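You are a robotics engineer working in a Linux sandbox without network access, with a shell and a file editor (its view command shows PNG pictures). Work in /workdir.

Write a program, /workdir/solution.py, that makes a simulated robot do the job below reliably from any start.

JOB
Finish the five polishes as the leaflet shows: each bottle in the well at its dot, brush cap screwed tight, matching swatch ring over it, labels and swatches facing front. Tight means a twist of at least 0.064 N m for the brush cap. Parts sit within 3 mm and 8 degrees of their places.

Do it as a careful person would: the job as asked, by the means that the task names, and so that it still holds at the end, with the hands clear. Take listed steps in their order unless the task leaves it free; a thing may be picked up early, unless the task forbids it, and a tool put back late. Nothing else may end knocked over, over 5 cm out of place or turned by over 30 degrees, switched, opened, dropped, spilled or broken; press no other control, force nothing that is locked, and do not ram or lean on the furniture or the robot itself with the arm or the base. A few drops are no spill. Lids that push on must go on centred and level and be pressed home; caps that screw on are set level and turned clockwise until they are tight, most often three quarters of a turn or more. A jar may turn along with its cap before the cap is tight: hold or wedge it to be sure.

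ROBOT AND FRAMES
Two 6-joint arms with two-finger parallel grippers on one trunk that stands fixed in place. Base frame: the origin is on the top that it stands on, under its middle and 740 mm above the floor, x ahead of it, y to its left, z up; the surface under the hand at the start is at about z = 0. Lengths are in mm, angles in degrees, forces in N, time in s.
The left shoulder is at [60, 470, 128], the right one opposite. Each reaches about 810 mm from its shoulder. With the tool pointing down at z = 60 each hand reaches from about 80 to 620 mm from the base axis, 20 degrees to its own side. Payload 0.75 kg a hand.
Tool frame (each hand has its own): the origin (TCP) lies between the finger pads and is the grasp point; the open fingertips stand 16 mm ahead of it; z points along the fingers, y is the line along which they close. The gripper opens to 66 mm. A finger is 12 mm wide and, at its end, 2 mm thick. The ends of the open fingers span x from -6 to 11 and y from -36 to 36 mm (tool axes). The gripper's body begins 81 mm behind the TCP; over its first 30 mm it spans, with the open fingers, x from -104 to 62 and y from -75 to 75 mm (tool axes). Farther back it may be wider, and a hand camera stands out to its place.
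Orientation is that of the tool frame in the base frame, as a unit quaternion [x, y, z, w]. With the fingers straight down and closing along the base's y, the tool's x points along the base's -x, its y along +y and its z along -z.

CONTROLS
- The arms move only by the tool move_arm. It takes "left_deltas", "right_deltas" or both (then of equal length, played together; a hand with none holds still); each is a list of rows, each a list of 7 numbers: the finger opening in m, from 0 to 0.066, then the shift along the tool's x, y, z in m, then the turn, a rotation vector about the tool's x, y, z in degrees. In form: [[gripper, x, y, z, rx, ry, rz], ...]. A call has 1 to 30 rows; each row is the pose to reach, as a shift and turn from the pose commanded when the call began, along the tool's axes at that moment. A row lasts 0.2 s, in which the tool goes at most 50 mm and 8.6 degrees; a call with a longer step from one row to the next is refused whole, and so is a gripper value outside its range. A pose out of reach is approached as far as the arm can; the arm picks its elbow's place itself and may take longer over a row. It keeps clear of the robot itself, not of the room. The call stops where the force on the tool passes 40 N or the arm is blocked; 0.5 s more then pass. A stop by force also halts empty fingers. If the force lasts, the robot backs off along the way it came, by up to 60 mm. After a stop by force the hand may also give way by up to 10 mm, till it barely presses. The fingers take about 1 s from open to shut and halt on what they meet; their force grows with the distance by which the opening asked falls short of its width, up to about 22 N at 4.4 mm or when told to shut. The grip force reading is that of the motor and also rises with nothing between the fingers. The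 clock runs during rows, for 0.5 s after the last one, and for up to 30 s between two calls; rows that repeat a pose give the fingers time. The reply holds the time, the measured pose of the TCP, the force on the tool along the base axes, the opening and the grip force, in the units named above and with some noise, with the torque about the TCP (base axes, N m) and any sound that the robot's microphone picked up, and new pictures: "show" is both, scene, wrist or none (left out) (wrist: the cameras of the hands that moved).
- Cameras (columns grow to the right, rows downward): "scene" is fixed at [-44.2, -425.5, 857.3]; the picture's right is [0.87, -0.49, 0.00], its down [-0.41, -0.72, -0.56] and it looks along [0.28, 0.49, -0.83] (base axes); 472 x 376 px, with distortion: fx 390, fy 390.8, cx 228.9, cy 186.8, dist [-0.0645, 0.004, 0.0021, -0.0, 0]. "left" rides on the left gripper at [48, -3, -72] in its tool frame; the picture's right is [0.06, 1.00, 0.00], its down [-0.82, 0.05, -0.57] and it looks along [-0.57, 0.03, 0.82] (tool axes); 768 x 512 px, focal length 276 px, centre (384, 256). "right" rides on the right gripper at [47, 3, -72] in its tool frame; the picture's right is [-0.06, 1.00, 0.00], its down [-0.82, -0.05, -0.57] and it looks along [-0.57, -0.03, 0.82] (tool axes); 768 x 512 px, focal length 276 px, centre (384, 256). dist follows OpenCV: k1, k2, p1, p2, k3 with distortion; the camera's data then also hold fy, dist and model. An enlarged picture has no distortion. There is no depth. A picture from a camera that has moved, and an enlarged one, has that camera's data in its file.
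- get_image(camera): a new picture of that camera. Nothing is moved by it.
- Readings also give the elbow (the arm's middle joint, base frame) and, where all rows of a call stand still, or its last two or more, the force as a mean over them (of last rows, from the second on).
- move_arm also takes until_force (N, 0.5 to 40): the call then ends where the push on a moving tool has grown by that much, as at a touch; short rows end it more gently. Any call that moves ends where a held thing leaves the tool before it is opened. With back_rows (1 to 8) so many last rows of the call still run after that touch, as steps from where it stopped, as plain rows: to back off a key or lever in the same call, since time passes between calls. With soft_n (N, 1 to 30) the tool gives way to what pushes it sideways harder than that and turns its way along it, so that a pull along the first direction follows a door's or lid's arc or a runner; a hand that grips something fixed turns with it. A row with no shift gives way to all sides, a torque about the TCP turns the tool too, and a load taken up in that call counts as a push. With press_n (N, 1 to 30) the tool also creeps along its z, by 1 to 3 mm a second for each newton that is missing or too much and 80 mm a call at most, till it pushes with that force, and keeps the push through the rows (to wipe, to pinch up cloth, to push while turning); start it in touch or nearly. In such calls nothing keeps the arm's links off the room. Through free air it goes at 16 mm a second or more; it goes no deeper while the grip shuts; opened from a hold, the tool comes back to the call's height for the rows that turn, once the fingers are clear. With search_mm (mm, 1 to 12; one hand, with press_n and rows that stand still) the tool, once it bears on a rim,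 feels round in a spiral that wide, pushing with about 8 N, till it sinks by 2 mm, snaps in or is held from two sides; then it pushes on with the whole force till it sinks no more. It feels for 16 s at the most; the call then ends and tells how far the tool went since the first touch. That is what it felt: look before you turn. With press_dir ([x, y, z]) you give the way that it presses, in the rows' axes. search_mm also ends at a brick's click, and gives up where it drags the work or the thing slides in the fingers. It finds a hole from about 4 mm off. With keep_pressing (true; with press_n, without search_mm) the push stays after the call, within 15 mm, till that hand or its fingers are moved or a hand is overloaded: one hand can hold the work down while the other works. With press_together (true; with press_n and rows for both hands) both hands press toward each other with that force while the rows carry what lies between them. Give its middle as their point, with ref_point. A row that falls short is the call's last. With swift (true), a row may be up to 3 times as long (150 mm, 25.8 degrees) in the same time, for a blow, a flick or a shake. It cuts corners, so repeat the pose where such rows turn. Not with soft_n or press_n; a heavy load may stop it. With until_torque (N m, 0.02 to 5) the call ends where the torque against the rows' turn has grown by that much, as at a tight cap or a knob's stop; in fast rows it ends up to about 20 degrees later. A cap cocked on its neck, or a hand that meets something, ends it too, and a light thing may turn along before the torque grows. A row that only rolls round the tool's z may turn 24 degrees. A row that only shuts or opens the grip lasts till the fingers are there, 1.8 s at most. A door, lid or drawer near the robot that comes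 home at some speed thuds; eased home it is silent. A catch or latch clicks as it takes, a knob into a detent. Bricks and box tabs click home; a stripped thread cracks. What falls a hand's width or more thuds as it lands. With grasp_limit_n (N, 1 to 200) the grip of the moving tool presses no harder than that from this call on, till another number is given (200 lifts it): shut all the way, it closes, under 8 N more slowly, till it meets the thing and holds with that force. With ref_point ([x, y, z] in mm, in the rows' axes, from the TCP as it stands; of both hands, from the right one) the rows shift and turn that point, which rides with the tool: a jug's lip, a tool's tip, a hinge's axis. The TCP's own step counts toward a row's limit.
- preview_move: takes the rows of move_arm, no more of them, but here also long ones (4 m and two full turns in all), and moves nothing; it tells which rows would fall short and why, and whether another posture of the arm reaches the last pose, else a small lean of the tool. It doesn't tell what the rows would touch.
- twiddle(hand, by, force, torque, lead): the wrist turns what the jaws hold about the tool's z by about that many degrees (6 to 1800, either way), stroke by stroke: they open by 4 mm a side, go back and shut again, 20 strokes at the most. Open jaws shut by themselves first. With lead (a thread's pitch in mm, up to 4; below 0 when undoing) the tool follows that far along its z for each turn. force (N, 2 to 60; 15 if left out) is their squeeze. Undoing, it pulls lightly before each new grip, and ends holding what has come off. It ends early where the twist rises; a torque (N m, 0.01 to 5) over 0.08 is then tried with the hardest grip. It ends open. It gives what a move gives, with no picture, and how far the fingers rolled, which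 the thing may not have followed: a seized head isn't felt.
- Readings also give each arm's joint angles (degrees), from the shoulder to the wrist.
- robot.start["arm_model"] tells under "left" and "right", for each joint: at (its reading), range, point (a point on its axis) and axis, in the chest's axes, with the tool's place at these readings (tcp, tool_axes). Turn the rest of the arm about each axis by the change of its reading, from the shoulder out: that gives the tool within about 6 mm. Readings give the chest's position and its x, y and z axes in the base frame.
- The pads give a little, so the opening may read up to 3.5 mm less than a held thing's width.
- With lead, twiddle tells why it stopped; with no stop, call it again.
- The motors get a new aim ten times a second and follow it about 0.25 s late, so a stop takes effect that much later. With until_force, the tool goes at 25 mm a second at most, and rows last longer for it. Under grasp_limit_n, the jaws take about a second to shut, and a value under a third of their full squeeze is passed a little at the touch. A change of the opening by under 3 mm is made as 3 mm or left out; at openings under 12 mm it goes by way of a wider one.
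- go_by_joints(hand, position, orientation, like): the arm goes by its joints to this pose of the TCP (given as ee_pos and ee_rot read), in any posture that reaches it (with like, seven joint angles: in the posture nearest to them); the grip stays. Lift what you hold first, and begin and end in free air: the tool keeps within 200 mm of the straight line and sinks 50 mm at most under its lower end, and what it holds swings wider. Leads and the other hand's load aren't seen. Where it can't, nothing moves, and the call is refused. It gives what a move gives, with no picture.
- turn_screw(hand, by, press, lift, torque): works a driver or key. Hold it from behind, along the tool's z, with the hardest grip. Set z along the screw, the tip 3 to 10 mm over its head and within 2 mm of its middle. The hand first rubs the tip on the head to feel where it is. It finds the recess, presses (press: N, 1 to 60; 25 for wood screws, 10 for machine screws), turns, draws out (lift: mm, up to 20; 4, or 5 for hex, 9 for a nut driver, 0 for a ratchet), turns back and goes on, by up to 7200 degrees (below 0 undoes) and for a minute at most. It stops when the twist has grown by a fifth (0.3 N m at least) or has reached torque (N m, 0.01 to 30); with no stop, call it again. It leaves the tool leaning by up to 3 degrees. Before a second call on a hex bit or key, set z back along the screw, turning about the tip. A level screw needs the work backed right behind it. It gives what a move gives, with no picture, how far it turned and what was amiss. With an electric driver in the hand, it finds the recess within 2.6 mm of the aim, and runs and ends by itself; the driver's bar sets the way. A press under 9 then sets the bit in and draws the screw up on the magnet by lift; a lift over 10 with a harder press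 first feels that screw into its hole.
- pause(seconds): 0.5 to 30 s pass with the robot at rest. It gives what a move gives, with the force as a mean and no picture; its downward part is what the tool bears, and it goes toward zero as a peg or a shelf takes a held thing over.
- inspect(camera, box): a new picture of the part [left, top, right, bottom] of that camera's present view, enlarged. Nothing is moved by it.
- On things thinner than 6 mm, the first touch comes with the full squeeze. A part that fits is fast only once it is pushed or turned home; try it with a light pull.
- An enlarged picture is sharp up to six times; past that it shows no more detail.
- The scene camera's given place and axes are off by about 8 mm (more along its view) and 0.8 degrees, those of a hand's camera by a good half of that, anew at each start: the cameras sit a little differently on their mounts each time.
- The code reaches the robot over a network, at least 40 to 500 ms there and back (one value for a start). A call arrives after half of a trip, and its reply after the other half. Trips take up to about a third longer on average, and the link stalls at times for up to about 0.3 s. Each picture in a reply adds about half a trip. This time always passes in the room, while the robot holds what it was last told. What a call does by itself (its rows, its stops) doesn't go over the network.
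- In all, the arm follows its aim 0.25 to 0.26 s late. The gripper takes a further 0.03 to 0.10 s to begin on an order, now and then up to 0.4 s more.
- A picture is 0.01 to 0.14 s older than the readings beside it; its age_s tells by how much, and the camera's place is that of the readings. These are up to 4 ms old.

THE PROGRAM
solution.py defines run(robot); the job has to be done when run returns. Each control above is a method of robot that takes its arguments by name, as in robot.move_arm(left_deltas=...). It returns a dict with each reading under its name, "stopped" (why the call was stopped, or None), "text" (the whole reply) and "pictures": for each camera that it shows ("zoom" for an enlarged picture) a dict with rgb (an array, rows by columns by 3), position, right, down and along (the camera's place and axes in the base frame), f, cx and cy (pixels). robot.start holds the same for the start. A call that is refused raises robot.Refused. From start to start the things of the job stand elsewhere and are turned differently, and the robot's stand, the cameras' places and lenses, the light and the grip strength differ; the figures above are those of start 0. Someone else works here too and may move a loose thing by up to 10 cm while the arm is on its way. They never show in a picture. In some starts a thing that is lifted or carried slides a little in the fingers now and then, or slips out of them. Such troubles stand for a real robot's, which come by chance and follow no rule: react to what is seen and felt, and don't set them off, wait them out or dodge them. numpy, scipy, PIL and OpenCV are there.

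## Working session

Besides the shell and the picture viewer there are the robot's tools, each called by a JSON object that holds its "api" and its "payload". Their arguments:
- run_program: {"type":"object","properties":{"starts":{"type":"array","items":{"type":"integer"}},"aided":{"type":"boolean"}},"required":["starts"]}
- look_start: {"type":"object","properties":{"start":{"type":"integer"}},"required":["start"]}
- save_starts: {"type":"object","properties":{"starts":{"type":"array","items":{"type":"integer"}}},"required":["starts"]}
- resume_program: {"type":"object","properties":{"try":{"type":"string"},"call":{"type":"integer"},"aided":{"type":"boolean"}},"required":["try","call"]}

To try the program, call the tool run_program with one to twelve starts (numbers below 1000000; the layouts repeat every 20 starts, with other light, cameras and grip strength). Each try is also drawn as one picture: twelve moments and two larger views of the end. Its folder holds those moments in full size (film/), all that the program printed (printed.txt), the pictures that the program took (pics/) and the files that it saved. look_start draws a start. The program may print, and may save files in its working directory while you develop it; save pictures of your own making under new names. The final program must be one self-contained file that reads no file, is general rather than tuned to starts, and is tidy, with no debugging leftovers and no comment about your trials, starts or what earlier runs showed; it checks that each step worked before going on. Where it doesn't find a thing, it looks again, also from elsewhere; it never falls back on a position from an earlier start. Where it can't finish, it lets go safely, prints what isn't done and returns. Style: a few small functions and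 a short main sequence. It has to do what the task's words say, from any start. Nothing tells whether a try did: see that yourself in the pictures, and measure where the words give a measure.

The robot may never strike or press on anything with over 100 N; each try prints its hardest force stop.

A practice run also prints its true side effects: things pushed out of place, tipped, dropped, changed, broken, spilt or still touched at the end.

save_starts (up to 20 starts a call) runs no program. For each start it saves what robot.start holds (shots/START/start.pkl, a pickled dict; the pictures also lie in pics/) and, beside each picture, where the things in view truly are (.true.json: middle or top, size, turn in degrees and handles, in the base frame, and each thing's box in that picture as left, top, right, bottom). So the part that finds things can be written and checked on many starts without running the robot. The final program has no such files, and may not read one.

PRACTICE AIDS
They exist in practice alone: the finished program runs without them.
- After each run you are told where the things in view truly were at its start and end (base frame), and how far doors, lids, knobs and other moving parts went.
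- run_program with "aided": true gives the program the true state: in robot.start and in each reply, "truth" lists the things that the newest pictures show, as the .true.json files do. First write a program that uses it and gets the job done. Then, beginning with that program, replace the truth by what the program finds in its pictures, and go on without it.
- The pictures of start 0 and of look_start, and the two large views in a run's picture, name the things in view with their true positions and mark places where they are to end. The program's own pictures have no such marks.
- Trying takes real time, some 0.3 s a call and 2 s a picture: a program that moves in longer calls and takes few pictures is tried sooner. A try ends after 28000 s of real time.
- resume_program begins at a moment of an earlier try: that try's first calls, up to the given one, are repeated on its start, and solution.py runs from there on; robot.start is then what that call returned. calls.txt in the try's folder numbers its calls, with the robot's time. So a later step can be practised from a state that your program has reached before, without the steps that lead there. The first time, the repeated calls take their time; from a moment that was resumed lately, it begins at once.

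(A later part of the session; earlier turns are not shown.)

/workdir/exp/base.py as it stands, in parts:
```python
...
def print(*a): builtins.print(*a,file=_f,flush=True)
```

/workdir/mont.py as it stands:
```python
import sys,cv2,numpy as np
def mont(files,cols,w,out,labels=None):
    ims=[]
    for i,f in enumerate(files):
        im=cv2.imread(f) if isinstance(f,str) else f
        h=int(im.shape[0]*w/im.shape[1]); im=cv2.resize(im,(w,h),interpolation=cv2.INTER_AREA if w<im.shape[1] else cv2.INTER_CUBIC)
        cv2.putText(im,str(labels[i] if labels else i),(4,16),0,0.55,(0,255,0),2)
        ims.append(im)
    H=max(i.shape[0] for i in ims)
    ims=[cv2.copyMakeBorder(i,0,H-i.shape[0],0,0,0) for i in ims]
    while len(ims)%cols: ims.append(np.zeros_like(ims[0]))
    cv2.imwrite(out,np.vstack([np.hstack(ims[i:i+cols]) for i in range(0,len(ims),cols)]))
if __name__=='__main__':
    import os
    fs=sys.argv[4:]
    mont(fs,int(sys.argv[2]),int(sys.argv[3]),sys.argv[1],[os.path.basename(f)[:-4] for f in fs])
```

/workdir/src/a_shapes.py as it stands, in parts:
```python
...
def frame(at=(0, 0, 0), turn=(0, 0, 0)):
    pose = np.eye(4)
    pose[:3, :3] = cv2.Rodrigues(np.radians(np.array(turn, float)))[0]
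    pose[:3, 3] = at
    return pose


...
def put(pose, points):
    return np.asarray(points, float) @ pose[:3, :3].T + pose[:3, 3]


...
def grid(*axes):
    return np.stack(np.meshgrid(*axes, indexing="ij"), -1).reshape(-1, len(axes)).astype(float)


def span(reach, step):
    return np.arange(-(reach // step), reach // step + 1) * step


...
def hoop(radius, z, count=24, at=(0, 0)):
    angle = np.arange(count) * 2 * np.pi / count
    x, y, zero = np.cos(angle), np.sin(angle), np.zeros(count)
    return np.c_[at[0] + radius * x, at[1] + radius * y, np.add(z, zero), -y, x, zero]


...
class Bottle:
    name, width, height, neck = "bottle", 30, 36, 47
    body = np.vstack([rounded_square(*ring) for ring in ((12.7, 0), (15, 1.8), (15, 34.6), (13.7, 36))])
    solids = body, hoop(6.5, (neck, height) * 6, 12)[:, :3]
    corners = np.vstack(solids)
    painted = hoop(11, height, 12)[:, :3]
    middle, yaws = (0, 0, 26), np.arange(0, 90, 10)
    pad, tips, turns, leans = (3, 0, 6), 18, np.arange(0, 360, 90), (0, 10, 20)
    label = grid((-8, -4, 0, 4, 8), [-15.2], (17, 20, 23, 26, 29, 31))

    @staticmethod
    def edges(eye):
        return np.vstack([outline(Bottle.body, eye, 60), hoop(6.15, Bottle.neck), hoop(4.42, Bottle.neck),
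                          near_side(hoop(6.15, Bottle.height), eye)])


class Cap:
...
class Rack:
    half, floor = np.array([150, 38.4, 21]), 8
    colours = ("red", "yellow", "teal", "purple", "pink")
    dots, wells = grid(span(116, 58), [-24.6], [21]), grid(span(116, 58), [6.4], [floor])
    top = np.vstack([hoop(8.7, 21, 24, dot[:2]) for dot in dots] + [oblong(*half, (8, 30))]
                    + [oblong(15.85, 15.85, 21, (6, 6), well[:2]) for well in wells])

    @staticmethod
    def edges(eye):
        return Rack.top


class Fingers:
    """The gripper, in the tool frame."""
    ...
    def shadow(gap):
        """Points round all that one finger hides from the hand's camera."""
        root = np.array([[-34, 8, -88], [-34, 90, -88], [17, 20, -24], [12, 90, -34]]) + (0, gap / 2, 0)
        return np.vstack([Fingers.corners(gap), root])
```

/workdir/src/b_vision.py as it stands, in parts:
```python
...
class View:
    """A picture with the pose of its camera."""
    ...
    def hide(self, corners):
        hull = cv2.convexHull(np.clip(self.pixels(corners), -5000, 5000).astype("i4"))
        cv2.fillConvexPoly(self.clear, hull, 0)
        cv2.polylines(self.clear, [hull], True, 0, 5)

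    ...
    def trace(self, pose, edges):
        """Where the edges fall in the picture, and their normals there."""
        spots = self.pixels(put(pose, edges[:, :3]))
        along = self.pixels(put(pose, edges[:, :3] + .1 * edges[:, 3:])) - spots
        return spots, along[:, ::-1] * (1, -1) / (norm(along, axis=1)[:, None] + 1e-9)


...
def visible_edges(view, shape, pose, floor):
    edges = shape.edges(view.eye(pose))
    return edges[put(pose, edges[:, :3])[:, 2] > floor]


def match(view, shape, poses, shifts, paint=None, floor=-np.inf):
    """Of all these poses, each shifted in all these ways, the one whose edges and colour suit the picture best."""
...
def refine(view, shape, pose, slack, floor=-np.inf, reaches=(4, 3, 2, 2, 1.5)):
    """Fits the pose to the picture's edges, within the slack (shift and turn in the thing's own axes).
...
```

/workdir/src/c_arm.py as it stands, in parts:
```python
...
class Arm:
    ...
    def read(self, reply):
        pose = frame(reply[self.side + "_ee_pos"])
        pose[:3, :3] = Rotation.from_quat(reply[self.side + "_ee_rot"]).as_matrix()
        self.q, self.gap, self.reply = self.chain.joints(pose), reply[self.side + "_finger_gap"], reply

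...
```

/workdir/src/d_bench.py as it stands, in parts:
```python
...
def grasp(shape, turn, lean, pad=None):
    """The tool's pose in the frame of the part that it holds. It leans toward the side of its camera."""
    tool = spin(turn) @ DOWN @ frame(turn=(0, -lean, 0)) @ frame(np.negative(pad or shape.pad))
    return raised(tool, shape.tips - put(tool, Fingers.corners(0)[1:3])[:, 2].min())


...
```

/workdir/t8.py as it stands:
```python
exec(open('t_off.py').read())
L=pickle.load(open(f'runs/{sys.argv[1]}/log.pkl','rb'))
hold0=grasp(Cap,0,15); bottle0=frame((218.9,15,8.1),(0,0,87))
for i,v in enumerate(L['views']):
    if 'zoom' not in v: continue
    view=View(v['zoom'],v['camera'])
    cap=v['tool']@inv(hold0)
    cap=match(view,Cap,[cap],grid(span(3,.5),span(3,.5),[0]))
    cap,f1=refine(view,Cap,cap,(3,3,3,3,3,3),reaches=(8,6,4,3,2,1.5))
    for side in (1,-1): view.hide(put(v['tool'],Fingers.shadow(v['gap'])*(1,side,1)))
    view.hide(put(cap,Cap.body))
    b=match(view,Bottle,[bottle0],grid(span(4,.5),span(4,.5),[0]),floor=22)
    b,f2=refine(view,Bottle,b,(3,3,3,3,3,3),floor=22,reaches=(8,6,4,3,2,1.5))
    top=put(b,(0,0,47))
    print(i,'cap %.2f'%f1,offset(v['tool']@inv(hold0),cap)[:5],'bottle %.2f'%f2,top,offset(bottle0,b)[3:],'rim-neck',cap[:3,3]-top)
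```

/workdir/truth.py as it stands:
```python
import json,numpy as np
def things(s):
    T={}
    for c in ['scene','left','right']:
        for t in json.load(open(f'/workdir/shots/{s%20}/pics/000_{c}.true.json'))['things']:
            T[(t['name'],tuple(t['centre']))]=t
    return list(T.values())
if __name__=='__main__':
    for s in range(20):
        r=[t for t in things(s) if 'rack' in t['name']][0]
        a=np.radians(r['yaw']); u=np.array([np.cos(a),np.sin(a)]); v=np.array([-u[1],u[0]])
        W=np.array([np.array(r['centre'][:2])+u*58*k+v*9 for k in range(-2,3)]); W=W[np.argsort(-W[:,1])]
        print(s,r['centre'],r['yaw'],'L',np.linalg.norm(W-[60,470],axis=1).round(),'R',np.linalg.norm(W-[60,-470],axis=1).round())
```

```bash
cd /workdir && python3 - <<'E'
from truth import things
for s in range(20):
    T=things(s); r=[t for t in T if 'rack' in t['name']][0]
    print(s,r['centre'][:2],r['yaw'],[(t['centre'],t['size'],t['yaw']) for t in T if 'leaf' in t['name']],[(t['centre'],t['yaw'],t['foot_top_z']) for t in T if t['tilt']>5], set(t['name'] for t in T)-{'house color rack','house polish bottle','swatch ring','brush cap','polish set leaflet'})
E
cat t_off.py; for r in 016 017 018; do cut -c1-170 runs/${r}_start104/log.txt | head -40; done
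```

```text
0 [358.0, 57.0] 100.0 [] [] set()
1 [311.0, 48.0] -93.0 [] [([285.0, -310.0, 15.0], 86.0, [6.0, 24.0])] set()
2 [340.0, -64.0] -91.0 [] [([411.0, -391.0, 15.0], -99.0, [6.0, 24.0])] set()
3 [284.0, 47.0] -79.0 [] [([348.0, -277.0, 15.0], 93.0, [6.0, 24.0])] set()
4 [226.0, 19.0] 87.0 [] [([256.0, -358.0, 15.0], -100.0, [6.0, 24.0])] set()
5 [300.0, 39.0] -83.0 [] [] set()
6 [367.0, 47.0] 95.0 [([543.0, 54.0, 133.0], [420.0, 193.0, 265.0], -86.0)] [] set()
7 [400.0, 6.0] 85.0 [] [([344.0, -357.0, 15.0], 85.0, [6.0, 24.0])] set()
8 [285.0, 40.0] -96.0 [([502.0, 72.0, 133.0], [420.0, 193.0, 265.0], -91.0)] [([357.0, -161.0, 15.0], 10.0, [3.0, 26.0])] set()
9 [336.0, 67.0] -94.0 [] [] set()
10 [313.0, 59.0] -72.0 [] [] set()
11 [273.0, 50.0] -96.0 [] [] set()
12 [328.0, -14.0] -82.0 [] [([352.0, -229.0, 15.0], 87.0, [6.0, 24.0])] set()
13 [336.0, 41.0] -88.0 [] [] set()
14 [373.0, -57.0] -87.0 [] [([390.0, -315.0, 15.0], -90.0, [6.0, 24.0])] set()
15 [322.0, 63.0] -75.0 [] [] set()
16 [324.0, -60.0] 90.0 [] [] set()
17 [352.0, -22.0] -91.0 [] [([419.0, -403.0, 15.0], -97.0, [6.0, 24.0])] set()
18 [296.0, 63.0] -98.0 [] [] set()
19 [339.0, 62.0] -104.0 [] [] set()
import pickle,sys,time
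for f in ['a_shapes','b_vision','c_arm']: exec(open(f'src/{f}.py').read())
np.set_printoptions(precision=2,suppress=True,linewidth=170)
from mont import mont
from truth import things
def draw(view,items):
    im=(view.image*(.6+.4*view.clear[...,None]))[...,::-1].astype('u1').copy()
    for shape,pose,txt in items:
        uv=view.trace(pose,shape.edges(view.eye(pose)))[0]
        for u in uv[(abs(uv)<2000).all(1)]: cv2.circle(im,tuple(int(a*8) for a in u),5,(0,255,0),-1,cv2.LINE_AA,3)
        cv2.putText(im,txt,tuple(int(a) for a in np.clip(uv.max(0),20,[700,500])),0,.45,(255,255,0),1)
    return im
class FakeRobot:
    def __init__(s,start): s.start=start
    def get_image(s,camera): return {'pictures':{camera:s.pic}}
class _D:
    def __getattr__(s,n): return lambda *a,**k:None
DBG=_D()
exec(open('src/d_bench.py').read())
   0 c2 v0        [([220.0, 20.0, 33.0], 0), ([221.0, 20.0, 89.0], 1)]
 536 c4 v1 settle 0 [ 0.6   0.02 -1.76] [-0.02 -0.   -0.06]
 536 c5 v2        [([220.0, 20.0, 33.0], 0), ([221.0, 20.0, 74.0], 1)]
 537 c6 v2 settle 0 [ 0.5  -0.19 -0.67] [ 0.2   0.11 -0.12]
 537 c6 v2 over [-0.5   1.79 52.67] [ 0.2   0.11 -0.12] [0.5, 0.7, 5.3]
 537 c7 v3        [([220.0, 20.0, 33.0], 2), ([221.0, 22.0, 65.0], 1)]
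 539 c9 v4 lined up 1 [ 0.24 -0.16  0.06] over 5.47
 540 c10 v4 peck 1.6 [-0.08  0.96 46.31] [ 0.55 -0.02 -0.07] [-1.2, -2.5, 6.0]
 540 c12 v6        [([220.0, 20.0, 32.0], 0), ([222.0, 21.0, 59.0], 1)]
 542 c13 v6 settle 0 [ 0.18  1.05 -0.6 ] [ 0.27 -0.13  0.44]
 542 c13 v6 over [-0.18  0.15 52.6 ] [ 0.27 -0.13  0.44] [2.7, 12.2, -3.1]
 542 c14 v7        [([220.0, 20.0, 33.0], 0), ([222.0, 20.0, 65.0], 1)]
 548 c21 v8 lined up 5 [-0.04 -0.43 -0.  ] over 6.96
 549 c22 v8 peck 1.2 [-0.08  1.86 46.39] [ 0.32 -0.01 -0.04] [-1.7, -6.4, 7.2]
 549 c24 v10        [([220.0, 20.0, 32.0], 0), ([222.0, 22.0, 59.0], 1)]
 552 c27 v10 settle 2 [ 0.31 -0.92  1.05] [0.   0.11 0.13]
 552 c27 v10 over [-0.31  1.72 50.95] [0.   0.11 0.13] [4.1, 17.9, -1.9]
 552 c28 v11        [([220.0, 20.0, 33.0], 0), ([221.0, 22.0, 64.0], 1)]
 557 c34 v12 lined up 5 [0.01 0.22 0.  ] over 4.84
 558 c35 v12 peck 0.8 [-0.38 -0.34 46.29] [ 0.31 -0.01 -0.17] [-2.6, -8.6, 2.4]
 558 c37 v14        [([220.0, 20.0, 33.0], 0), ([221.0, 20.0, 59.0], 1)]
 560 c38 v14 settle 0 [0.35 0.54 0.1 ] [ 0.34 -0.01  0.09]
 560 c38 v14 over [-0.35 -0.14 51.9 ] [ 0.34 -0.01  0.09] [0.2, 2.0, -7.1]
 560 c39 v15        [([220.0, 20.0, 33.0], 0), ([221.0, 20.0, 65.0], 1)]
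 566 c46 v16 lined up 5 [-0.46  0.06 -0.04] over 9.64
 567 c47 v16 peck 0.4 [-0.31  0.22 47.74] [ 0.67 -0.14  0.03] [0.1, 2.6, 4.2]
 567 c49 v18        [([220.0, 20.0, 33.0], 0), ([222.0, 21.0, 60.0], 1)]
 572 c53 v18 settle 3 [-0.33 -0.36 -1.37] [-0.15 -0.34 -0.08]
 572 c53 v18 over [ 0.33  0.36 53.37] [-0.15 -0.34 -0.08] [-2.8, -15.7, -2.8]
 572 c54 v19        [([220.0, 20.0, 33.0], 0), ([222.0, 21.0, 66.0], 1)]
 572 c55 v20 lined up 0 [-0.07  0.09 -0.02] over 6.33
 574 c56 v20 peck 0.0 [ 0.47  1.28 46.33] [ 0.63 -0.13 -0.31] [-3.3, -16.5, 3.8]
 574 c58 v22        [([220.0, 20.0, 33.0], 0), ([222.0, 22.0, 59.0], 1)]
 579 c63 v22 settle 4 [1.09 0.2  0.5 ] [ 0.18 -0.12 -0.25]
 579 c63 v22 over [-1.09 -0.6  51.5 ] [ 0.18 -0.12 -0.25] [2.8, 18.9, -0.7]
 579 c64 v23        [([220.0, 20.0, 33.0], 0), ([220.0, 20.0, 64.0], 1)]
 585 c71 v24 lined up 5 [ 0.19 -0.58  0.05] over 5.45
 586 c72 v24 peck -0.4 [ 0.57  0.93 46.37] [ 0.03 -0.11 -0.48] [-3.5, -15.1, 3.1]
 586 c74 v26        [([220.0, 20.0, 32.0], 0), ([222.0, 21.0, 59.0], 1)]
 589 c76 v26 settle 1 [-0.67 -0.67 -1.57] [-0.12 -0.23  0.14]
 535 c2 v-1 settle 0 [-0.01  0.   -1.27] [-0.01 -0.    0.05]
 538 c5 v-1 settle 2 [ 0.45 -0.22  0.03] [-0.   -0.    0.12]
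 538 c5 v-1 over 0.0 0.0 [-0.45  0.22 51.97] [-0.   -0.    0.12] [3.0, 17.8, -1.5]
 538 c6 v0        [([220.0, 20.0, 33.0], 0), ([221.0, 21.0, 65.0], 1)]
 544 c12 v0 lined up 5 [-0.07  1.3   0.03] over 5.81
 545 c13 v0 peck [ 0.07 -0.14 46.2 ] [ 0.3  -0.12 -0.17] [-2.8, -13.7, 3.8]
 545 c15 v2        [([220.0, 20.0, 32.0], 0), ([222.0, 20.0, 59.0], 1)]
 563 c16 v2 searched [ 0.23 -0.44 45.75] [ 0.73 -0.26  0.48] [-2.6, -13.3, 4.7]
 563 c18 v4        [([220.0, 20.0, 32.0], 0), ([221.0, 20.0, 59.0], 2)]
 563 c18 v4 None ['the right tool went since the first touch: [0.0, -0.4, -0.3]']
 565 c19 v4 settle 0 [ 1.11 -0.01  1.05] [-0.01  0.35  0.  ]
 565 c19 v4 over -1.3 1.6 [-2.41  1.61 50.95] [-0.01  0.35  0.  ] [1.3, 6.3, -4.9]
 565 c20 v5        [([219.0, 20.0, 33.0], 0), ([219.0, 22.0, 64.0], 3)]
 570 c26 v5 lined up 5 [-0.02 -0.65 -0.01] over 5.95
 572 c27 v5 peck [-0.77  3.25 47.25] [-0.18  0.   -0.33] [-0.2, -1.1, 3.0]
 572 c29 v7        [([219.0, 21.0, 34.0], 6), ([220.0, 23.0, 60.0], 2)]
 586 c30 v7 searched [-1.8  -3.15 42.09] [-1.25 -0.19 -0.49] [-0.8, 3.0, 11.3]
 586 c32 v9        [([220.0, 18.0, 33.0], 2), ([220.0, 17.0, 55.0], 2)]
 586 c32 v9 None ['the right tool went since the first touch: [-0.9, -7.1, -1.2]']
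 590 c34 v9 unscrewed [-4.27 -7.76 42.91] [ -7.61   0.58 -24.64] [0.4, 3.8, -6.4]
 590 c35 v10        [([220.0, 17.0, 34.0], 6), ([220.0, 14.0, 56.0], 3)]
 598 c43 v10 settle 6 [0.49 1.17 2.4 ] [ 0.08  0.22 -0.13]
 598 c43 v10 over -3.0 0.0 [-3.34 -1.13 49.98] [ 0.08  0.22 -0.13] [1.0, 11.0, -6.1]
 598 c44 v11        [([220.0, 19.0, 40.0], 0), ([220.0, 19.0, 62.0], 0)]
 598 c44 v11 END
 535 c2 v-1 settle 0 [-0.01  0.   -1.27] [-0.01 -0.    0.05]
 537 c4 v-1 settle 1 [ 0.61 -0.07  0.43] [0.13 0.11 0.22]
 543 c10 v-1 lined up 5 [-0.21 -0.66 -0.04] over 5.48
 544 c11 v-1 peck [ 0.57  0.84 46.39] [ 0.29 -0.12 -0.27] [-2.9, -8.6, 8.9]
 544 c13 v1        [([220.0, 20.0, 32.0], 0), ([222.0, 21.0, 59.0], 0)]
 546 c14 v1 slid to 0.3 1.5 [ 1.08  2.03 46.  ] [ 0.25 -0.35 -0.5 ] [0.2, 4.6, 12.3]
 546 c16 v3        [([220.0, 20.0, 33.0], 0), ([222.0, 22.0, 59.0], 1)]
 549 c17 v3 slid to 0.3 -1.5 [ 0.88  1.26 46.03] [ 0.54 -0.36 -0.07] [2.3, 8.8, 8.6]
 549 c19 v5        [([220.0, 20.0, 32.0], 0), ([222.0, 21.0, 59.0], 1)]
 552 c20 v5 slid to 0.3 0.0 [ 0.94  0.97 46.04] [ 0.53 -0.48 -0.07] [1.5, 5.1, 7.9]
 552 c22 v7        [([220.0, 20.0, 32.0], 0), ([222.0, 21.0, 59.0], 1)]
 554 c23 v7 slid to -0.5 0.0 [ 0.78  0.12 46.15] [ 0.67 -0.37  0.03] [-1.3, -4.2, 6.2]
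 554 c25 v9        [([220.0, 20.0, 32.0], 0), ([222.0, 20.0, 59.0], 1)]
 556 c26 v9 slid to -1.3 0.0 [ 0.37 -0.43 46.04] [ 0.8  -0.14  0.12] [0.0, -1.3, 9.0]
 556 c28 v11        [([220.0, 19.0, 32.0], 0), ([222.0, 20.0, 59.0], 1)]
 558 c29 v11 slid to -2.1 0.0 [ 0.31 -0.33 45.93] [ 0.81 -0.02  0.12] [-0.8, -7.4, 5.7]
 558 c31 v13        [([220.0, 19.0, 32.0], 0), ([222.0, 20.0, 59.0], 1)]
 560 c32 v13 slid to -3.0 0.0 [ 0.17 -0.35 46.  ] [0.84 0.45 0.23] [1.9, 6.6, 11.3]
 560 c34 v15        [([220.0, 19.0, 32.0], 0), ([221.0, 20.0, 59.0], 2)]
 566 c35 v15 slid to -1.6 0.2 [ 0.28  1.01 45.97] [0.5  0.46 0.27] [-0.1, -4.2, 8.8]
 566 c37 v17        [([220.0, 20.0, 32.0], 0), ([222.0, 21.0, 59.0], 2)]
 568 c38 v17 home [ 0.67  1.76 46.61] [-0.68 -0.1   0.3 ] [3.7, 13.0, 6.0]
 568 c40 v19        [([220.0, 20.0, 33.0], 1), ([222.0, 22.0, 59.0], 1)]
 568 c40 v19 END
```

```bash
cd /workdir && python3 - <<'E'
import pickle,numpy as np
np.set_printoptions(precision=2,suppress=True,linewidth=200)
for r in ('016_start104',):
    L=pickle.load(open(f'runs/{r}/log.pkl','rb'))
    for m in L['moves'][:52]:
        print('%5.0f'%m['t'],'T' if m['touching'] else ' ',len(m['aims']),'want',(m['goal']-m['before'])[:5],'got',(m['q']-m['before'])[:5],'lag',(m['aims'][-1]-m['q'])[:5])
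E
```

```text
  536   6 want [-0.05  0.78  1.93 -0.17 -2.62] got [ 0.02  0.66  1.8  -0.15 -2.38] lag [-0.09 -0.08 -0.43 -0.17 -0.28]
  537   4 want [-0.03  0.72  0.58 -0.11 -1.33] got [-0.01  0.89  0.15  0.01 -0.85] lag [-0.11 -0.33 -0.09 -0.3  -0.59]
  539   1 want [ 0.   -0.    0.   -0.25  0.02] got [-0.07 -0.03  0.08 -0.17 -0.06] lag [-0.1  -0.25 -0.3  -0.27 -0.14]
  540 T 3 want [ 0.    1.17  0.   -0.    0.  ] got [ 0.02  0.51  0.31 -0.01 -0.23] lag [-0.12  0.44 -0.61 -0.26  0.08]
  542   2 want [-0.06 -0.65  0.    0.14  0.07] got [ 0.   -0.71  0.01 -0.01  0.4 ] lag [-0.18 -1.71 -0.66  0.24 -0.23]
  543   1 want [ 0.   -0.   -0.   -0.06 -0.63] got [-0.01 -0.12  0.   -0.06 -0.47] lag [-0.19 -1.61 -0.59  0.03 -0.45]
  544   1 want [ 0.    0.   -0.    0.01 -0.17] got [0. 0. 0. 0. 0.] lag [-0.19 -1.61 -0.59  0.07 -0.51]
  545   1 want [ 0.    0.   -0.    0.01 -0.17] got [ 0.    0.02 -0.04  0.    0.01] lag [-0.19 -1.63 -0.55  0.1  -0.59]
  546   1 want [ 0.    0.   -0.    0.01 -0.15] got [-0.01 -0.06  0.11  0.01 -0.16] lag [-0.19 -1.57 -0.66  0.11 -0.46]
  547   1 want [-0.   -0.    0.    0.01 -0.11] got [0. 0. 0. 0. 0.] lag [-0.19 -1.57 -0.66  0.12 -0.57]
  548   1 want [-0.   -0.    0.    0.01 -0.11] got [0. 0. 0. 0. 0.] lag [-0.19 -1.57 -0.66  0.13 -0.58]
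  549 T 3 want [-0.    1.35  0.    0.   -0.  ] got [-0.03  0.88 -0.07  0.12 -0.23] lag [-0.16  0.27 -0.59  0.01 -0.35]
  550   2 want [-0.11 -0.72  0.16  0.13  0.21] got [-0.1  -0.4  -0.    0.48 -0.02] lag [-0.13 -2.07 -0.23 -0.19  0.12]
  551   1 want [-0.01 -0.32  0.17 -0.35  0.22] got [-0.   -0.1   0.08 -0.23  0.  ] lag [-0.13 -2.08 -0.22 -0.4   0.2 ]
  552   1 want [-0.   -0.22  0.09 -0.12  0.22] got [ 0.    0.02 -0.13 -0.    0.22] lag [-0.13 -2.17 -0.05 -0.44  0.06]
  554   1 want [ 0.    0.    0.   -0.2   0.03] got [-0.   -0.22  0.28 -0.33  0.07] lag [-0.17 -1.84 -0.49 -0.2   0.1 ]
  554   1 want [ 0.    0.   -0.    0.11 -0.36] got [-0.01 -0.08  0.14  0.01 -0.17] lag [-0.16 -1.76 -0.63  0.15 -0.49]
  555   1 want [ 0.   -0.    0.    0.11 -0.34] got [ 0.03  0.05 -0.13  0.07 -0.48] lag [-0.19 -1.81 -0.5   0.13 -0.23]
  556   1 want [ 0.    0.    0.   -0.01  0.29] got [-0.01 -0.07  0.16 -0.02  0.02] lag [-0.18 -1.74 -0.66  0.08  0.3 ]
  557   1 want [-0.    0.   -0.    0.02  0.08] got [ 0.01 -0.02  0.05 -0.   -0.03] lag [-0.19 -1.72 -0.72  0.1   0.3 ]
  558 T 3 want [-0.    1.11 -0.   -0.    0.  ] got [-0.03  0.51  0.17  0.1   0.14] lag [-0.16  0.13 -0.89  0.    0.16]
  560   2 want [-0.1  -0.38 -0.42  0.13  0.47] got [-0.04 -0.23 -0.66  0.1   0.91] lag [-0.18 -2.17 -0.76  0.11 -0.31]
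  562   1 want [ 0.   -0.    0.   -0.16 -0.35] got [-0.03  0.04 -0.17 -0.22 -0.4 ] lag [-0.2  -2.   -0.72 -0.21 -0.33]
  562   1 want [ 0.   -0.    0.    0.13  0.24] got [ 0.    0.02 -0.13  0.01  0.11] lag [-0.2  -2.02 -0.6   0.24  0.13]
  563   1 want [-0.   -0.    0.    0.13  0.27] got [ 0.   -0.06  0.06  0.08  0.35] lag [-0.21 -1.96 -0.66  0.2  -0.04]
  564   1 want [ 0.   -0.    0.    0.03 -0.15] got [ 0.   -0.22 -0.06  0.43 -0.23] lag [-0.21 -1.74 -0.6  -0.2  -0.27]
  565   1 want [ 0.   -0.    0.   -0.4   0.15] got [-0.   -0.06  0.12 -0.25  0.02] lag [-0.21 -1.67 -0.72 -0.33  0.18]
  566   1 want [-0.    0.    0.   -0.15 -0.01] got [-0.01 -0.   -0.02  0.    0.02] lag [-0.2  -1.67 -0.7  -0.39  0.13]
  567 T 3 want [ 0.    1.66  0.   -0.   -0.  ] got [ 0.06  1.05 -0.04 -0.2   0.15] lag [-0.26  0.09 -0.66 -0.2  -0.02]
  569   2 want [-0.14 -0.7   0.37  0.22 -0.29] got [-0.06 -1.14  0.79  0.45 -0.21] lag [-0.2  -1.64 -0.61 -0.17 -0.35]
  570   1 want [-0.09  0.43 -0.41 -0.23 -0.08] got [ 0.01 -0.   -0.02 -0.22 -0.15] lag [-0.23  0.06 -1.46 -0.39 -0.25]
  571   1 want [-0.1   0.43 -0.39 -0.01  0.07] got [-0.01  0.05 -0.08  0.    0.03] lag [-0.22  0.17 -1.52 -0.4  -0.04]
  572   1 want [-0.09  0.39 -0.32 -0.01  0.04] got [ 0.02  0.26 -0.31 -0.35 -0.  ] lag [-0.25  0.04 -1.32 -0.06  0.03]
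  574 T 3 want [ 0.    1.28 -0.    0.    0.  ] got [-0.06  1.07 -0.5   0.09  0.18] lag [-0.22  0.17 -0.58 -0.18 -0.31]
  575   2 want [-0.17 -1.16  0.87  0.26 -0.38] got [ 0.02 -0.77  0.4   0.38 -0.27] lag [-0.32 -1.98 -0.13 -0.13 -0.42]
  576   1 want [-0.19 -0.39  0.46 -0.12 -0.12] got [ 0.01 -0.13  0.19 -0.36 -0.09] lag [-0.38 -1.98 -0.15 -0.16 -0.37]
  577   1 want [-0.2  -0.26  0.28  0.24 -0.03] got [-0.03 -0.02  0.01  0.12  0.01] lag [-0.42 -2.05 -0.07  0.06 -0.41]
  578   1 want [-0.17 -0.24  0.27  0.12 -0.04] got [-0.01 -0.08  0.15 -0.   -0.1 ] lag [-0.47 -2.06 -0.12  0.11 -0.32]
  579   1 want [-0.16 -0.16  0.12  0.12  0.06] got [ 0.02 -0.09  0.1  -0.03  0.21] lag [-0.55 -2.03 -0.19  0.18 -0.3 ]
  580   1 want [ 0.   -0.    0.   -0.41 -0.3 ] got [-0.16  0.05 -0.07 -0.13  0.07] lag [-0.42 -1.95 -0.3  -0.56 -0.71]
  581   1 want [ 0.   -0.    0.    0.11 -0.34] got [-0.01 -0.14 -0.08 -0.04 -0.35] lag [-0.4  -1.81 -0.22  0.07 -0.46]
  582   1 want [ 0.   -0.    0.    0.18  0.1 ] got [ 0.01 -0.1   0.35  0.09 -0.13] lag [-0.41 -1.71 -0.57  0.08  0.05]
  583   1 want [ 0.   -0.    0.    0.05 -0.17] got [-0.01  0.02 -0.04  0.    0.01] lag [-0.4  -1.73 -0.53  0.1  -0.65]
  584   1 want [ 0.    0.    0.    0.07 -0.14] got [0. 0. 0. 0. 0.] lag [-0.4  -1.73 -0.53  0.12 -0.67]
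  585   1 want [ 0.    0.    0.    0.07 -0.14] got [0. 0. 0. 0. 0.] lag [-0.4  -1.73 -0.53  0.13 -0.72]
  586 T 3 want [ 0.    1.18  0.    0.   -0.  ] got [-0.02  0.84 -0.26  0.04 -0.24] lag [-0.38 -0.1  -0.27  0.09 -0.48]
  588   2 want [-0.07 -0.65  0.04  0.18  0.52] got [-0.04 -0.59 -0.14 -0.02  0.35] lag [-0.45 -2.05 -0.08  0.22 -0.11]
  589   1 want [-0.03 -0.07  0.18  0.2   0.16] got [ 0.   -0.09 -0.04 -0.01  0.27] lag [-0.48 -1.99  0.02  0.29 -0.32]
  590   1 want [ 0.    0.   -0.   -0.   -0.08] got [-0.02  0.14 -0.24 -0.04  0.28] lag [-0.49 -2.02  0.01  0.3  -0.81]
  591   1 want [ 0.   -0.    0.    0.12 -0.1 ] got [0. 0. 0. 0. 0.] lag [-0.49 -2.02  0.01  0.28 -0.74]
  592   1 want [ 0.   -0.    0.    0.12 -0.1 ] got [0. 0. 0. 0. 0.] lag [-0.49 -2.02  0.01  0.28 -0.73]
  593   1 want [ 0.   -0.    0.    0.12 -0.1 ] got [0. 0. 0. 0. 0.] lag [-0.49 -2.02  0.01  0.28 -0.73]
```

```bash
cd /workdir && python3 t8.py 016_start104 && python3 - <<'E'
import pickle,cv2,numpy as np
from mont import mont
L=pickle.load(open('runs/016_start104/log.pkl','rb'))
Z=[(i,v['zoom']['rgb'][...,::-1].copy()) for i,v in enumerate(L['views']) if 'zoom' in v]
print([i for i,_ in Z])
mont([Z[0][1],Z[1][1]],2,768,'view/m.png')
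E
```

```text
1 cap 0.82 [ 0.43  0.07 -0.32  0.13 -0.03] bottle 0.80 [219.08  14.9   55.55] [ 0.82 -0.15 -0.31] rim-neck [ 0.72  0.54 31.5 ]
4 cap 0.78 [ 0.34  0.12 -0.27  0.2   0.02] bottle 0.78 [219.22  17.32  56.26] [ 0.97  2.65 -0.34] rim-neck [0.2  1.08 6.58]
5 cap 0.85 [ 0.29  0.1  -0.23  0.17  0.09] bottle 0.63 [219.21  15.43  55.66] [ 0.38  0.05 -0.43] rim-neck [0.7  1.27 1.1 ]
8 cap 0.76 [ 0.3   0.09 -0.22  0.11  0.01] bottle 0.81 [219.21  15.58  55.9 ] [ 0.94 -0.09 -0.17] rim-neck [ 0.51 -0.26  7.33]
9 cap 0.81 [ 0.24  0.08 -0.2   0.09  0.14] bottle 0.66 [219.15  15.68  55.8 ] [ 0.43 -0.01 -0.38] rim-neck [0.54 2.   1.16]
12 cap 0.83 [ 0.27  0.08 -0.25  0.08  0.18] bottle 0.78 [219.34  15.47  55.7 ] [ 0.83  0.02 -0.27] rim-neck [0.18 1.92 5.83]
13 cap 0.81 [ 0.24  0.07 -0.21  0.04  0.15] bottle 0.64 [219.12  15.26  55.81] [ 0.4  -0.17 -0.25] rim-neck [0.27 0.63 1.14]
16 cap 0.78 [ 0.28  0.07 -0.24  0.06  0.13] bottle 0.86 [219.18  15.13  55.8 ] [ 0.74 -0.01 -0.15] rim-neck [0.32 0.58 7.64]
17 cap 0.78 [ 0.26  0.09 -0.23  0.08  0.09] bottle 0.63 [219.12  15.37  55.95] [ 0.41  0.01 -0.38] rim-neck [0.59 0.7  2.33]
20 cap 0.78 [ 0.26  0.06 -0.26  0.01  0.21] bottle 0.91 [219.39  15.59  55.71] [ 0.69 -0.08 -0.37] rim-neck [0.8  1.1  7.96]
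21 cap 0.82 [ 0.21  0.06 -0.23  0.03  0.33] bottle 0.64 [219.02  15.61  55.66] [ 0.41  0.12 -0.27] rim-neck [0.92 1.59 1.17]
24 cap 0.82 [ 0.25  0.06 -0.3   0.    0.41] bottle 0.66 [219.27  15.42  55.77] [ 0.94  0.06 -0.34] rim-neck [-0.7  -0.35  6.16]
25 cap 0.83 [ 0.2   0.06 -0.27 -0.01  0.55] bottle 0.64 [219.16  15.54  55.93] [ 0.76  0.14 -0.32] rim-neck [1.08 0.98 1.04]
28 cap 0.75 [ 0.19  0.05 -0.29 -0.04  0.6 ] bottle 0.92 [219.14  15.43  55.8 ] [ 0.83  0.02 -0.19] rim-neck [1.   0.04 7.79]
29 cap 0.81 [ 0.18  0.05 -0.27 -0.03  0.63] bottle 0.61 [219.32  15.53  55.53] [ 0.99  0.27 -0.48] rim-neck [ 0.55 -0.89  1.1 ]
32 cap 0.76 [ 0.18  0.05 -0.27 -0.05  0.62] bottle 0.83 [219.4   15.46  56.04] [ 0.83  0.05 -0.12] rim-neck [ 1.1  -0.93  6.04]
33 cap 0.81 [ 0.21  0.05 -0.3  -0.04  0.63] bottle 0.64 [219.37  15.61  55.6 ] [ 0.76  0.02 -0.36] rim-neck [ 1.02 -0.6   2.45]
36 cap 0.81 [ 0.21  0.07 -0.32  0.    0.61] bottle 0.79 [219.35  14.42  56.  ] [ 0.96 -0.81 -0.36] rim-neck [ 0.82 -1.26  5.85]
37 cap 0.83 [ 0.15  0.06 -0.28 -0.04  0.86] bottle 0.63 [219.05  14.83  55.62] [ 0.88 -0.05 -0.42] rim-neck [ 0.88 -0.43  1.09]
40 cap 0.78 [ 0.15  0.05 -0.28 -0.05  0.85] bottle 0.83 [219.21  14.86  55.94] [ 0.89  0.08 -0.42] rim-neck [ 0.26 -1.36  7.75]
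41 cap 0.83 [ 0.11  0.06 -0.25  0.01  0.94] bottle 0.53 [219.17  15.99  55.55] [-0.26  1.02 -0.23] rim-neck [ 0.48 -1.26  1.24]
[1, 4, 5, 8, 9, 12, 13, 16, 17, 20, 21, 24, 25, 28, 29, 32, 33, 36, 37, 40, 41]
```

View /workdir/view/m.png

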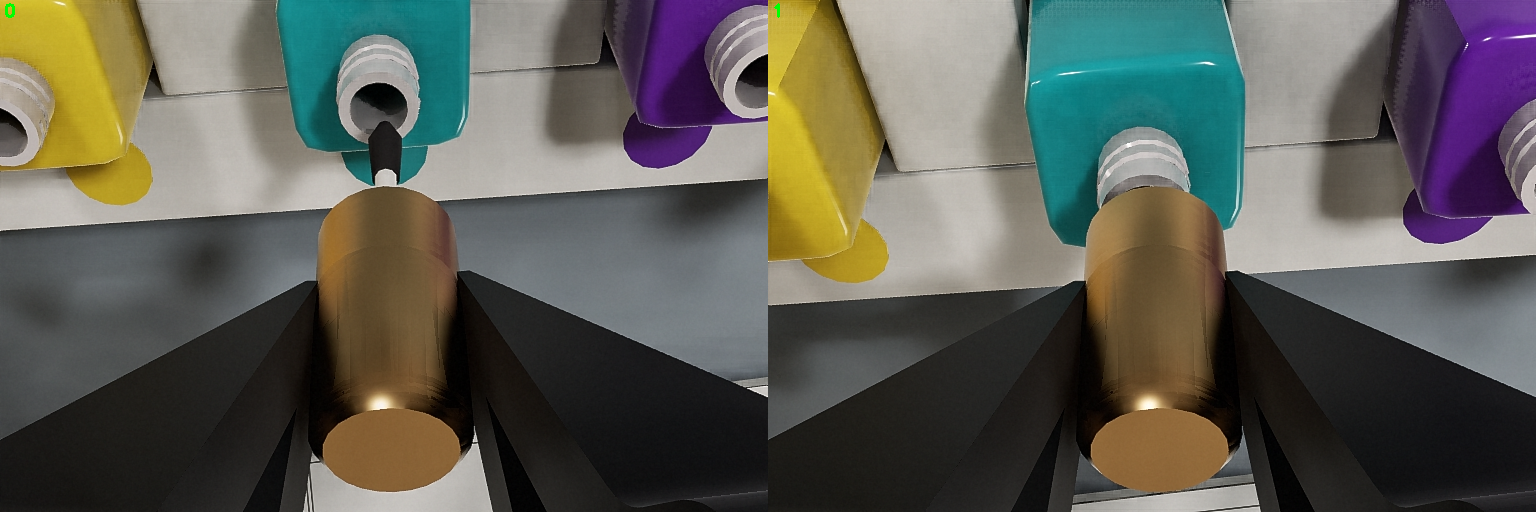

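```bash
cd /workdir && python3 - <<'E'
import re
s=open('src/a_shapes.py').read()
s=s.replace("((12.7, 0), (15, 1.8), (15, 34.6), (13.7, 36))","((12.55, 0), (14.8, 1.8), (14.8, 34.6), (13.5, 36))")
s=s.replace("hoop(6.15, Bottle.neck), hoop(4.42, Bottle.neck)","hoop(6.08, Bottle.neck), hoop(4.37, Bottle.neck)").replace("hoop(6.15, Bottle.height)","hoop(6.08, Bottle.height)")
s=s.replace("np.array([150, 38.4, 21]), 8","np.array([150, 38.4, 21]), 9.3")
open('src/a_shapes.py','w').write(s)
E
python3 t8.py 016_start104 | cut -d' ' -f1-3,10- | awk 'NR%2==1' ; python3 t8.py 018_start104 | cut -c50-
```

```text
1 cap 0.82 0.13 -0.03] bottle 0.80 [218.21  14.99  57.07] [ 0.56 -0.1  -0.3 ] rim-neck [ 1.6   0.44 29.98]
5 cap 0.85  0.17  0.09] bottle 0.64 [218.25  15.55  57.05] [ 0.33  0.08 -0.48] rim-neck [ 1.66  1.15 -0.29]
9 cap 0.81  0.09  0.14] bottle 0.53 [219.36  15.6   55.26] [-0.01  0.79 -0.44] rim-neck [0.33 2.08 1.7 ]
13 cap 0.81 0.04  0.15] bottle 0.50 [219.53  15.14  55.19] [ 1.2   0.42 -0.19] rim-neck [-0.13  0.75  1.76]
17 cap 0.78 0.08  0.09] bottle 0.53 [219.31  15.38  55.41] [-0.19  1.09 -0.75] rim-neck [0.4  0.69 2.86]
21 cap 0.82 0.03  0.33] bottle 0.54 [219.25  15.55  55.13] [ 0.03  1.   -0.48] rim-neck [0.7  1.64 1.7 ]
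25 cap 0.83 -0.01  0.55] bottle 0.48 [219.18  15.62  55.63] [ 0.19  1.32 -0.93] rim-neck [1.06 0.9  1.33]
29 cap 0.81  0.63] bottle 0.60 [218.44  15.66  56.73] [ 0.57  0.52 -0.4 ] rim-neck [ 1.44 -1.02 -0.09]
33 cap 0.81 -0.04  0.63] bottle 0.53 [218.66  15.89  56.49] [ 0.08  0.97 -0.34] rim-neck [ 1.73 -0.87  1.55]
37 cap 0.83  0.86] bottle 0.64 [218.11  14.92  56.98] [ 0.85 -0.04 -0.44] rim-neck [ 1.82 -0.52 -0.27]
41 cap 0.83 0.01  0.94] bottle 0.55 [218.3   16.01  56.77] [-0.46  0.91 -0.27] rim-neck [ 1.34 -1.28  0.01]
 0.58 [219.4   15.64  55.49] [ 0.08  0.88 -0.21] rim-neck [0.72 1.19 1.46]
 0.53 [219.59  15.78  55.27] [ 0.37  1.15 -0.36] rim-neck [0.84 1.88 1.49]
 0.61 [218.27  15.69  57.03] [ 0.62 -0.08 -0.39] rim-neck [ 1.86  1.44 -0.36]
 0.61 [218.32  15.63  57.04] [ 0.59 -0.03 -0.3 ] rim-neck [ 1.9   1.23 -0.33]
 0.64 [218.2   15.23  57.24] [ 0.21 -0.15 -0.21] rim-neck [ 1.92  0.72 -0.45]
e 0.59 [218.06  15.22  57.05] [ 0.32 -0.04 -0.17] rim-neck [ 1.65  0.36 -0.51]
e 0.63 [218.08  15.14  56.92] [ 0.39 -0.06 -0.2 ] rim-neck [ 1.55  0.33 -0.41]
e 0.63 [217.84  15.08  57.03] [ 0.29 -0.11 -0.07] rim-neck [ 1.52  0.33 -0.42]
e 0.63 [217.89  15.7   56.99] [ 0.39 -0.17 -0.01] rim-neck [ 1.82  1.06 -0.36]
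e 0.53 [218.34  16.73  57.02] [ 0.5   1.82 -0.11] rim-neck [ 1.88  0.91 -0.02]
```

```bash
cd /workdir && cat > t9.py <<'E'
exec(open('t_off.py').read())
L=pickle.load(open(f'runs/016_start104/log.pkl','rb'))
hold0=grasp(Cap,0,15); bottle0=frame((218.2,15,10),(0,0,87)); ims=[]
for i in (1,4,5):
    v=L['views'][i]
    view=View(v['zoom'],v['camera'])
    cap=v['tool']@inv(hold0)
    cap=match(view,Cap,[cap],grid(span(3,.5),span(3,.5),[0]))
    cap,f1=refine(view,Cap,cap,(3,3,3,3,3,3),reaches=(8,6,4,3,2,1.5))
    for side in (1,-1): view.hide(put(v['tool'],Fingers.shadow(v['gap'])*(1,side,1)))
    view.hide(put(cap,Cap.body))
    b=match(view,Bottle,[bottle0],grid(span(4,.5),span(4,.5),[0]),floor=22)
    b,f2=refine(view,Bottle,b,(3,3,3,3,3,3),floor=22,reaches=(8,6,4,3,2,1.5))
    K=2; im=cv2.resize(view.rgb[...,::-1],None,fx=K,fy=K,interpolation=cv2.INTER_CUBIC)
    for sh,p in ((Bottle,b),(Cap,cap)):
        for u in view.trace(p,visible_edges(view,sh,p,22))[0]: cv2.circle(im,tuple(int(((a+.5)*K-.5)*8) for a in u),10,(0,0,255),-1,cv2.LINE_AA,3)
    ims.append(im[:580,490:1010]); print(f1,f2,cap[:3,3]-put(b,(0,0,47)))
cv2.imwrite('view/m.png',np.hstack(ims))
E
python3 t9.py
```

```text
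0.8181818181818182 0.8064516129032258 [ 1.62  0.44 29.93]
0.7840909090909091 0.7166666666666667 [1.17 0.98 5.21]
0.8522727272727273 0.6270627062706271 [ 1.67  1.15 -0.3 ]
```

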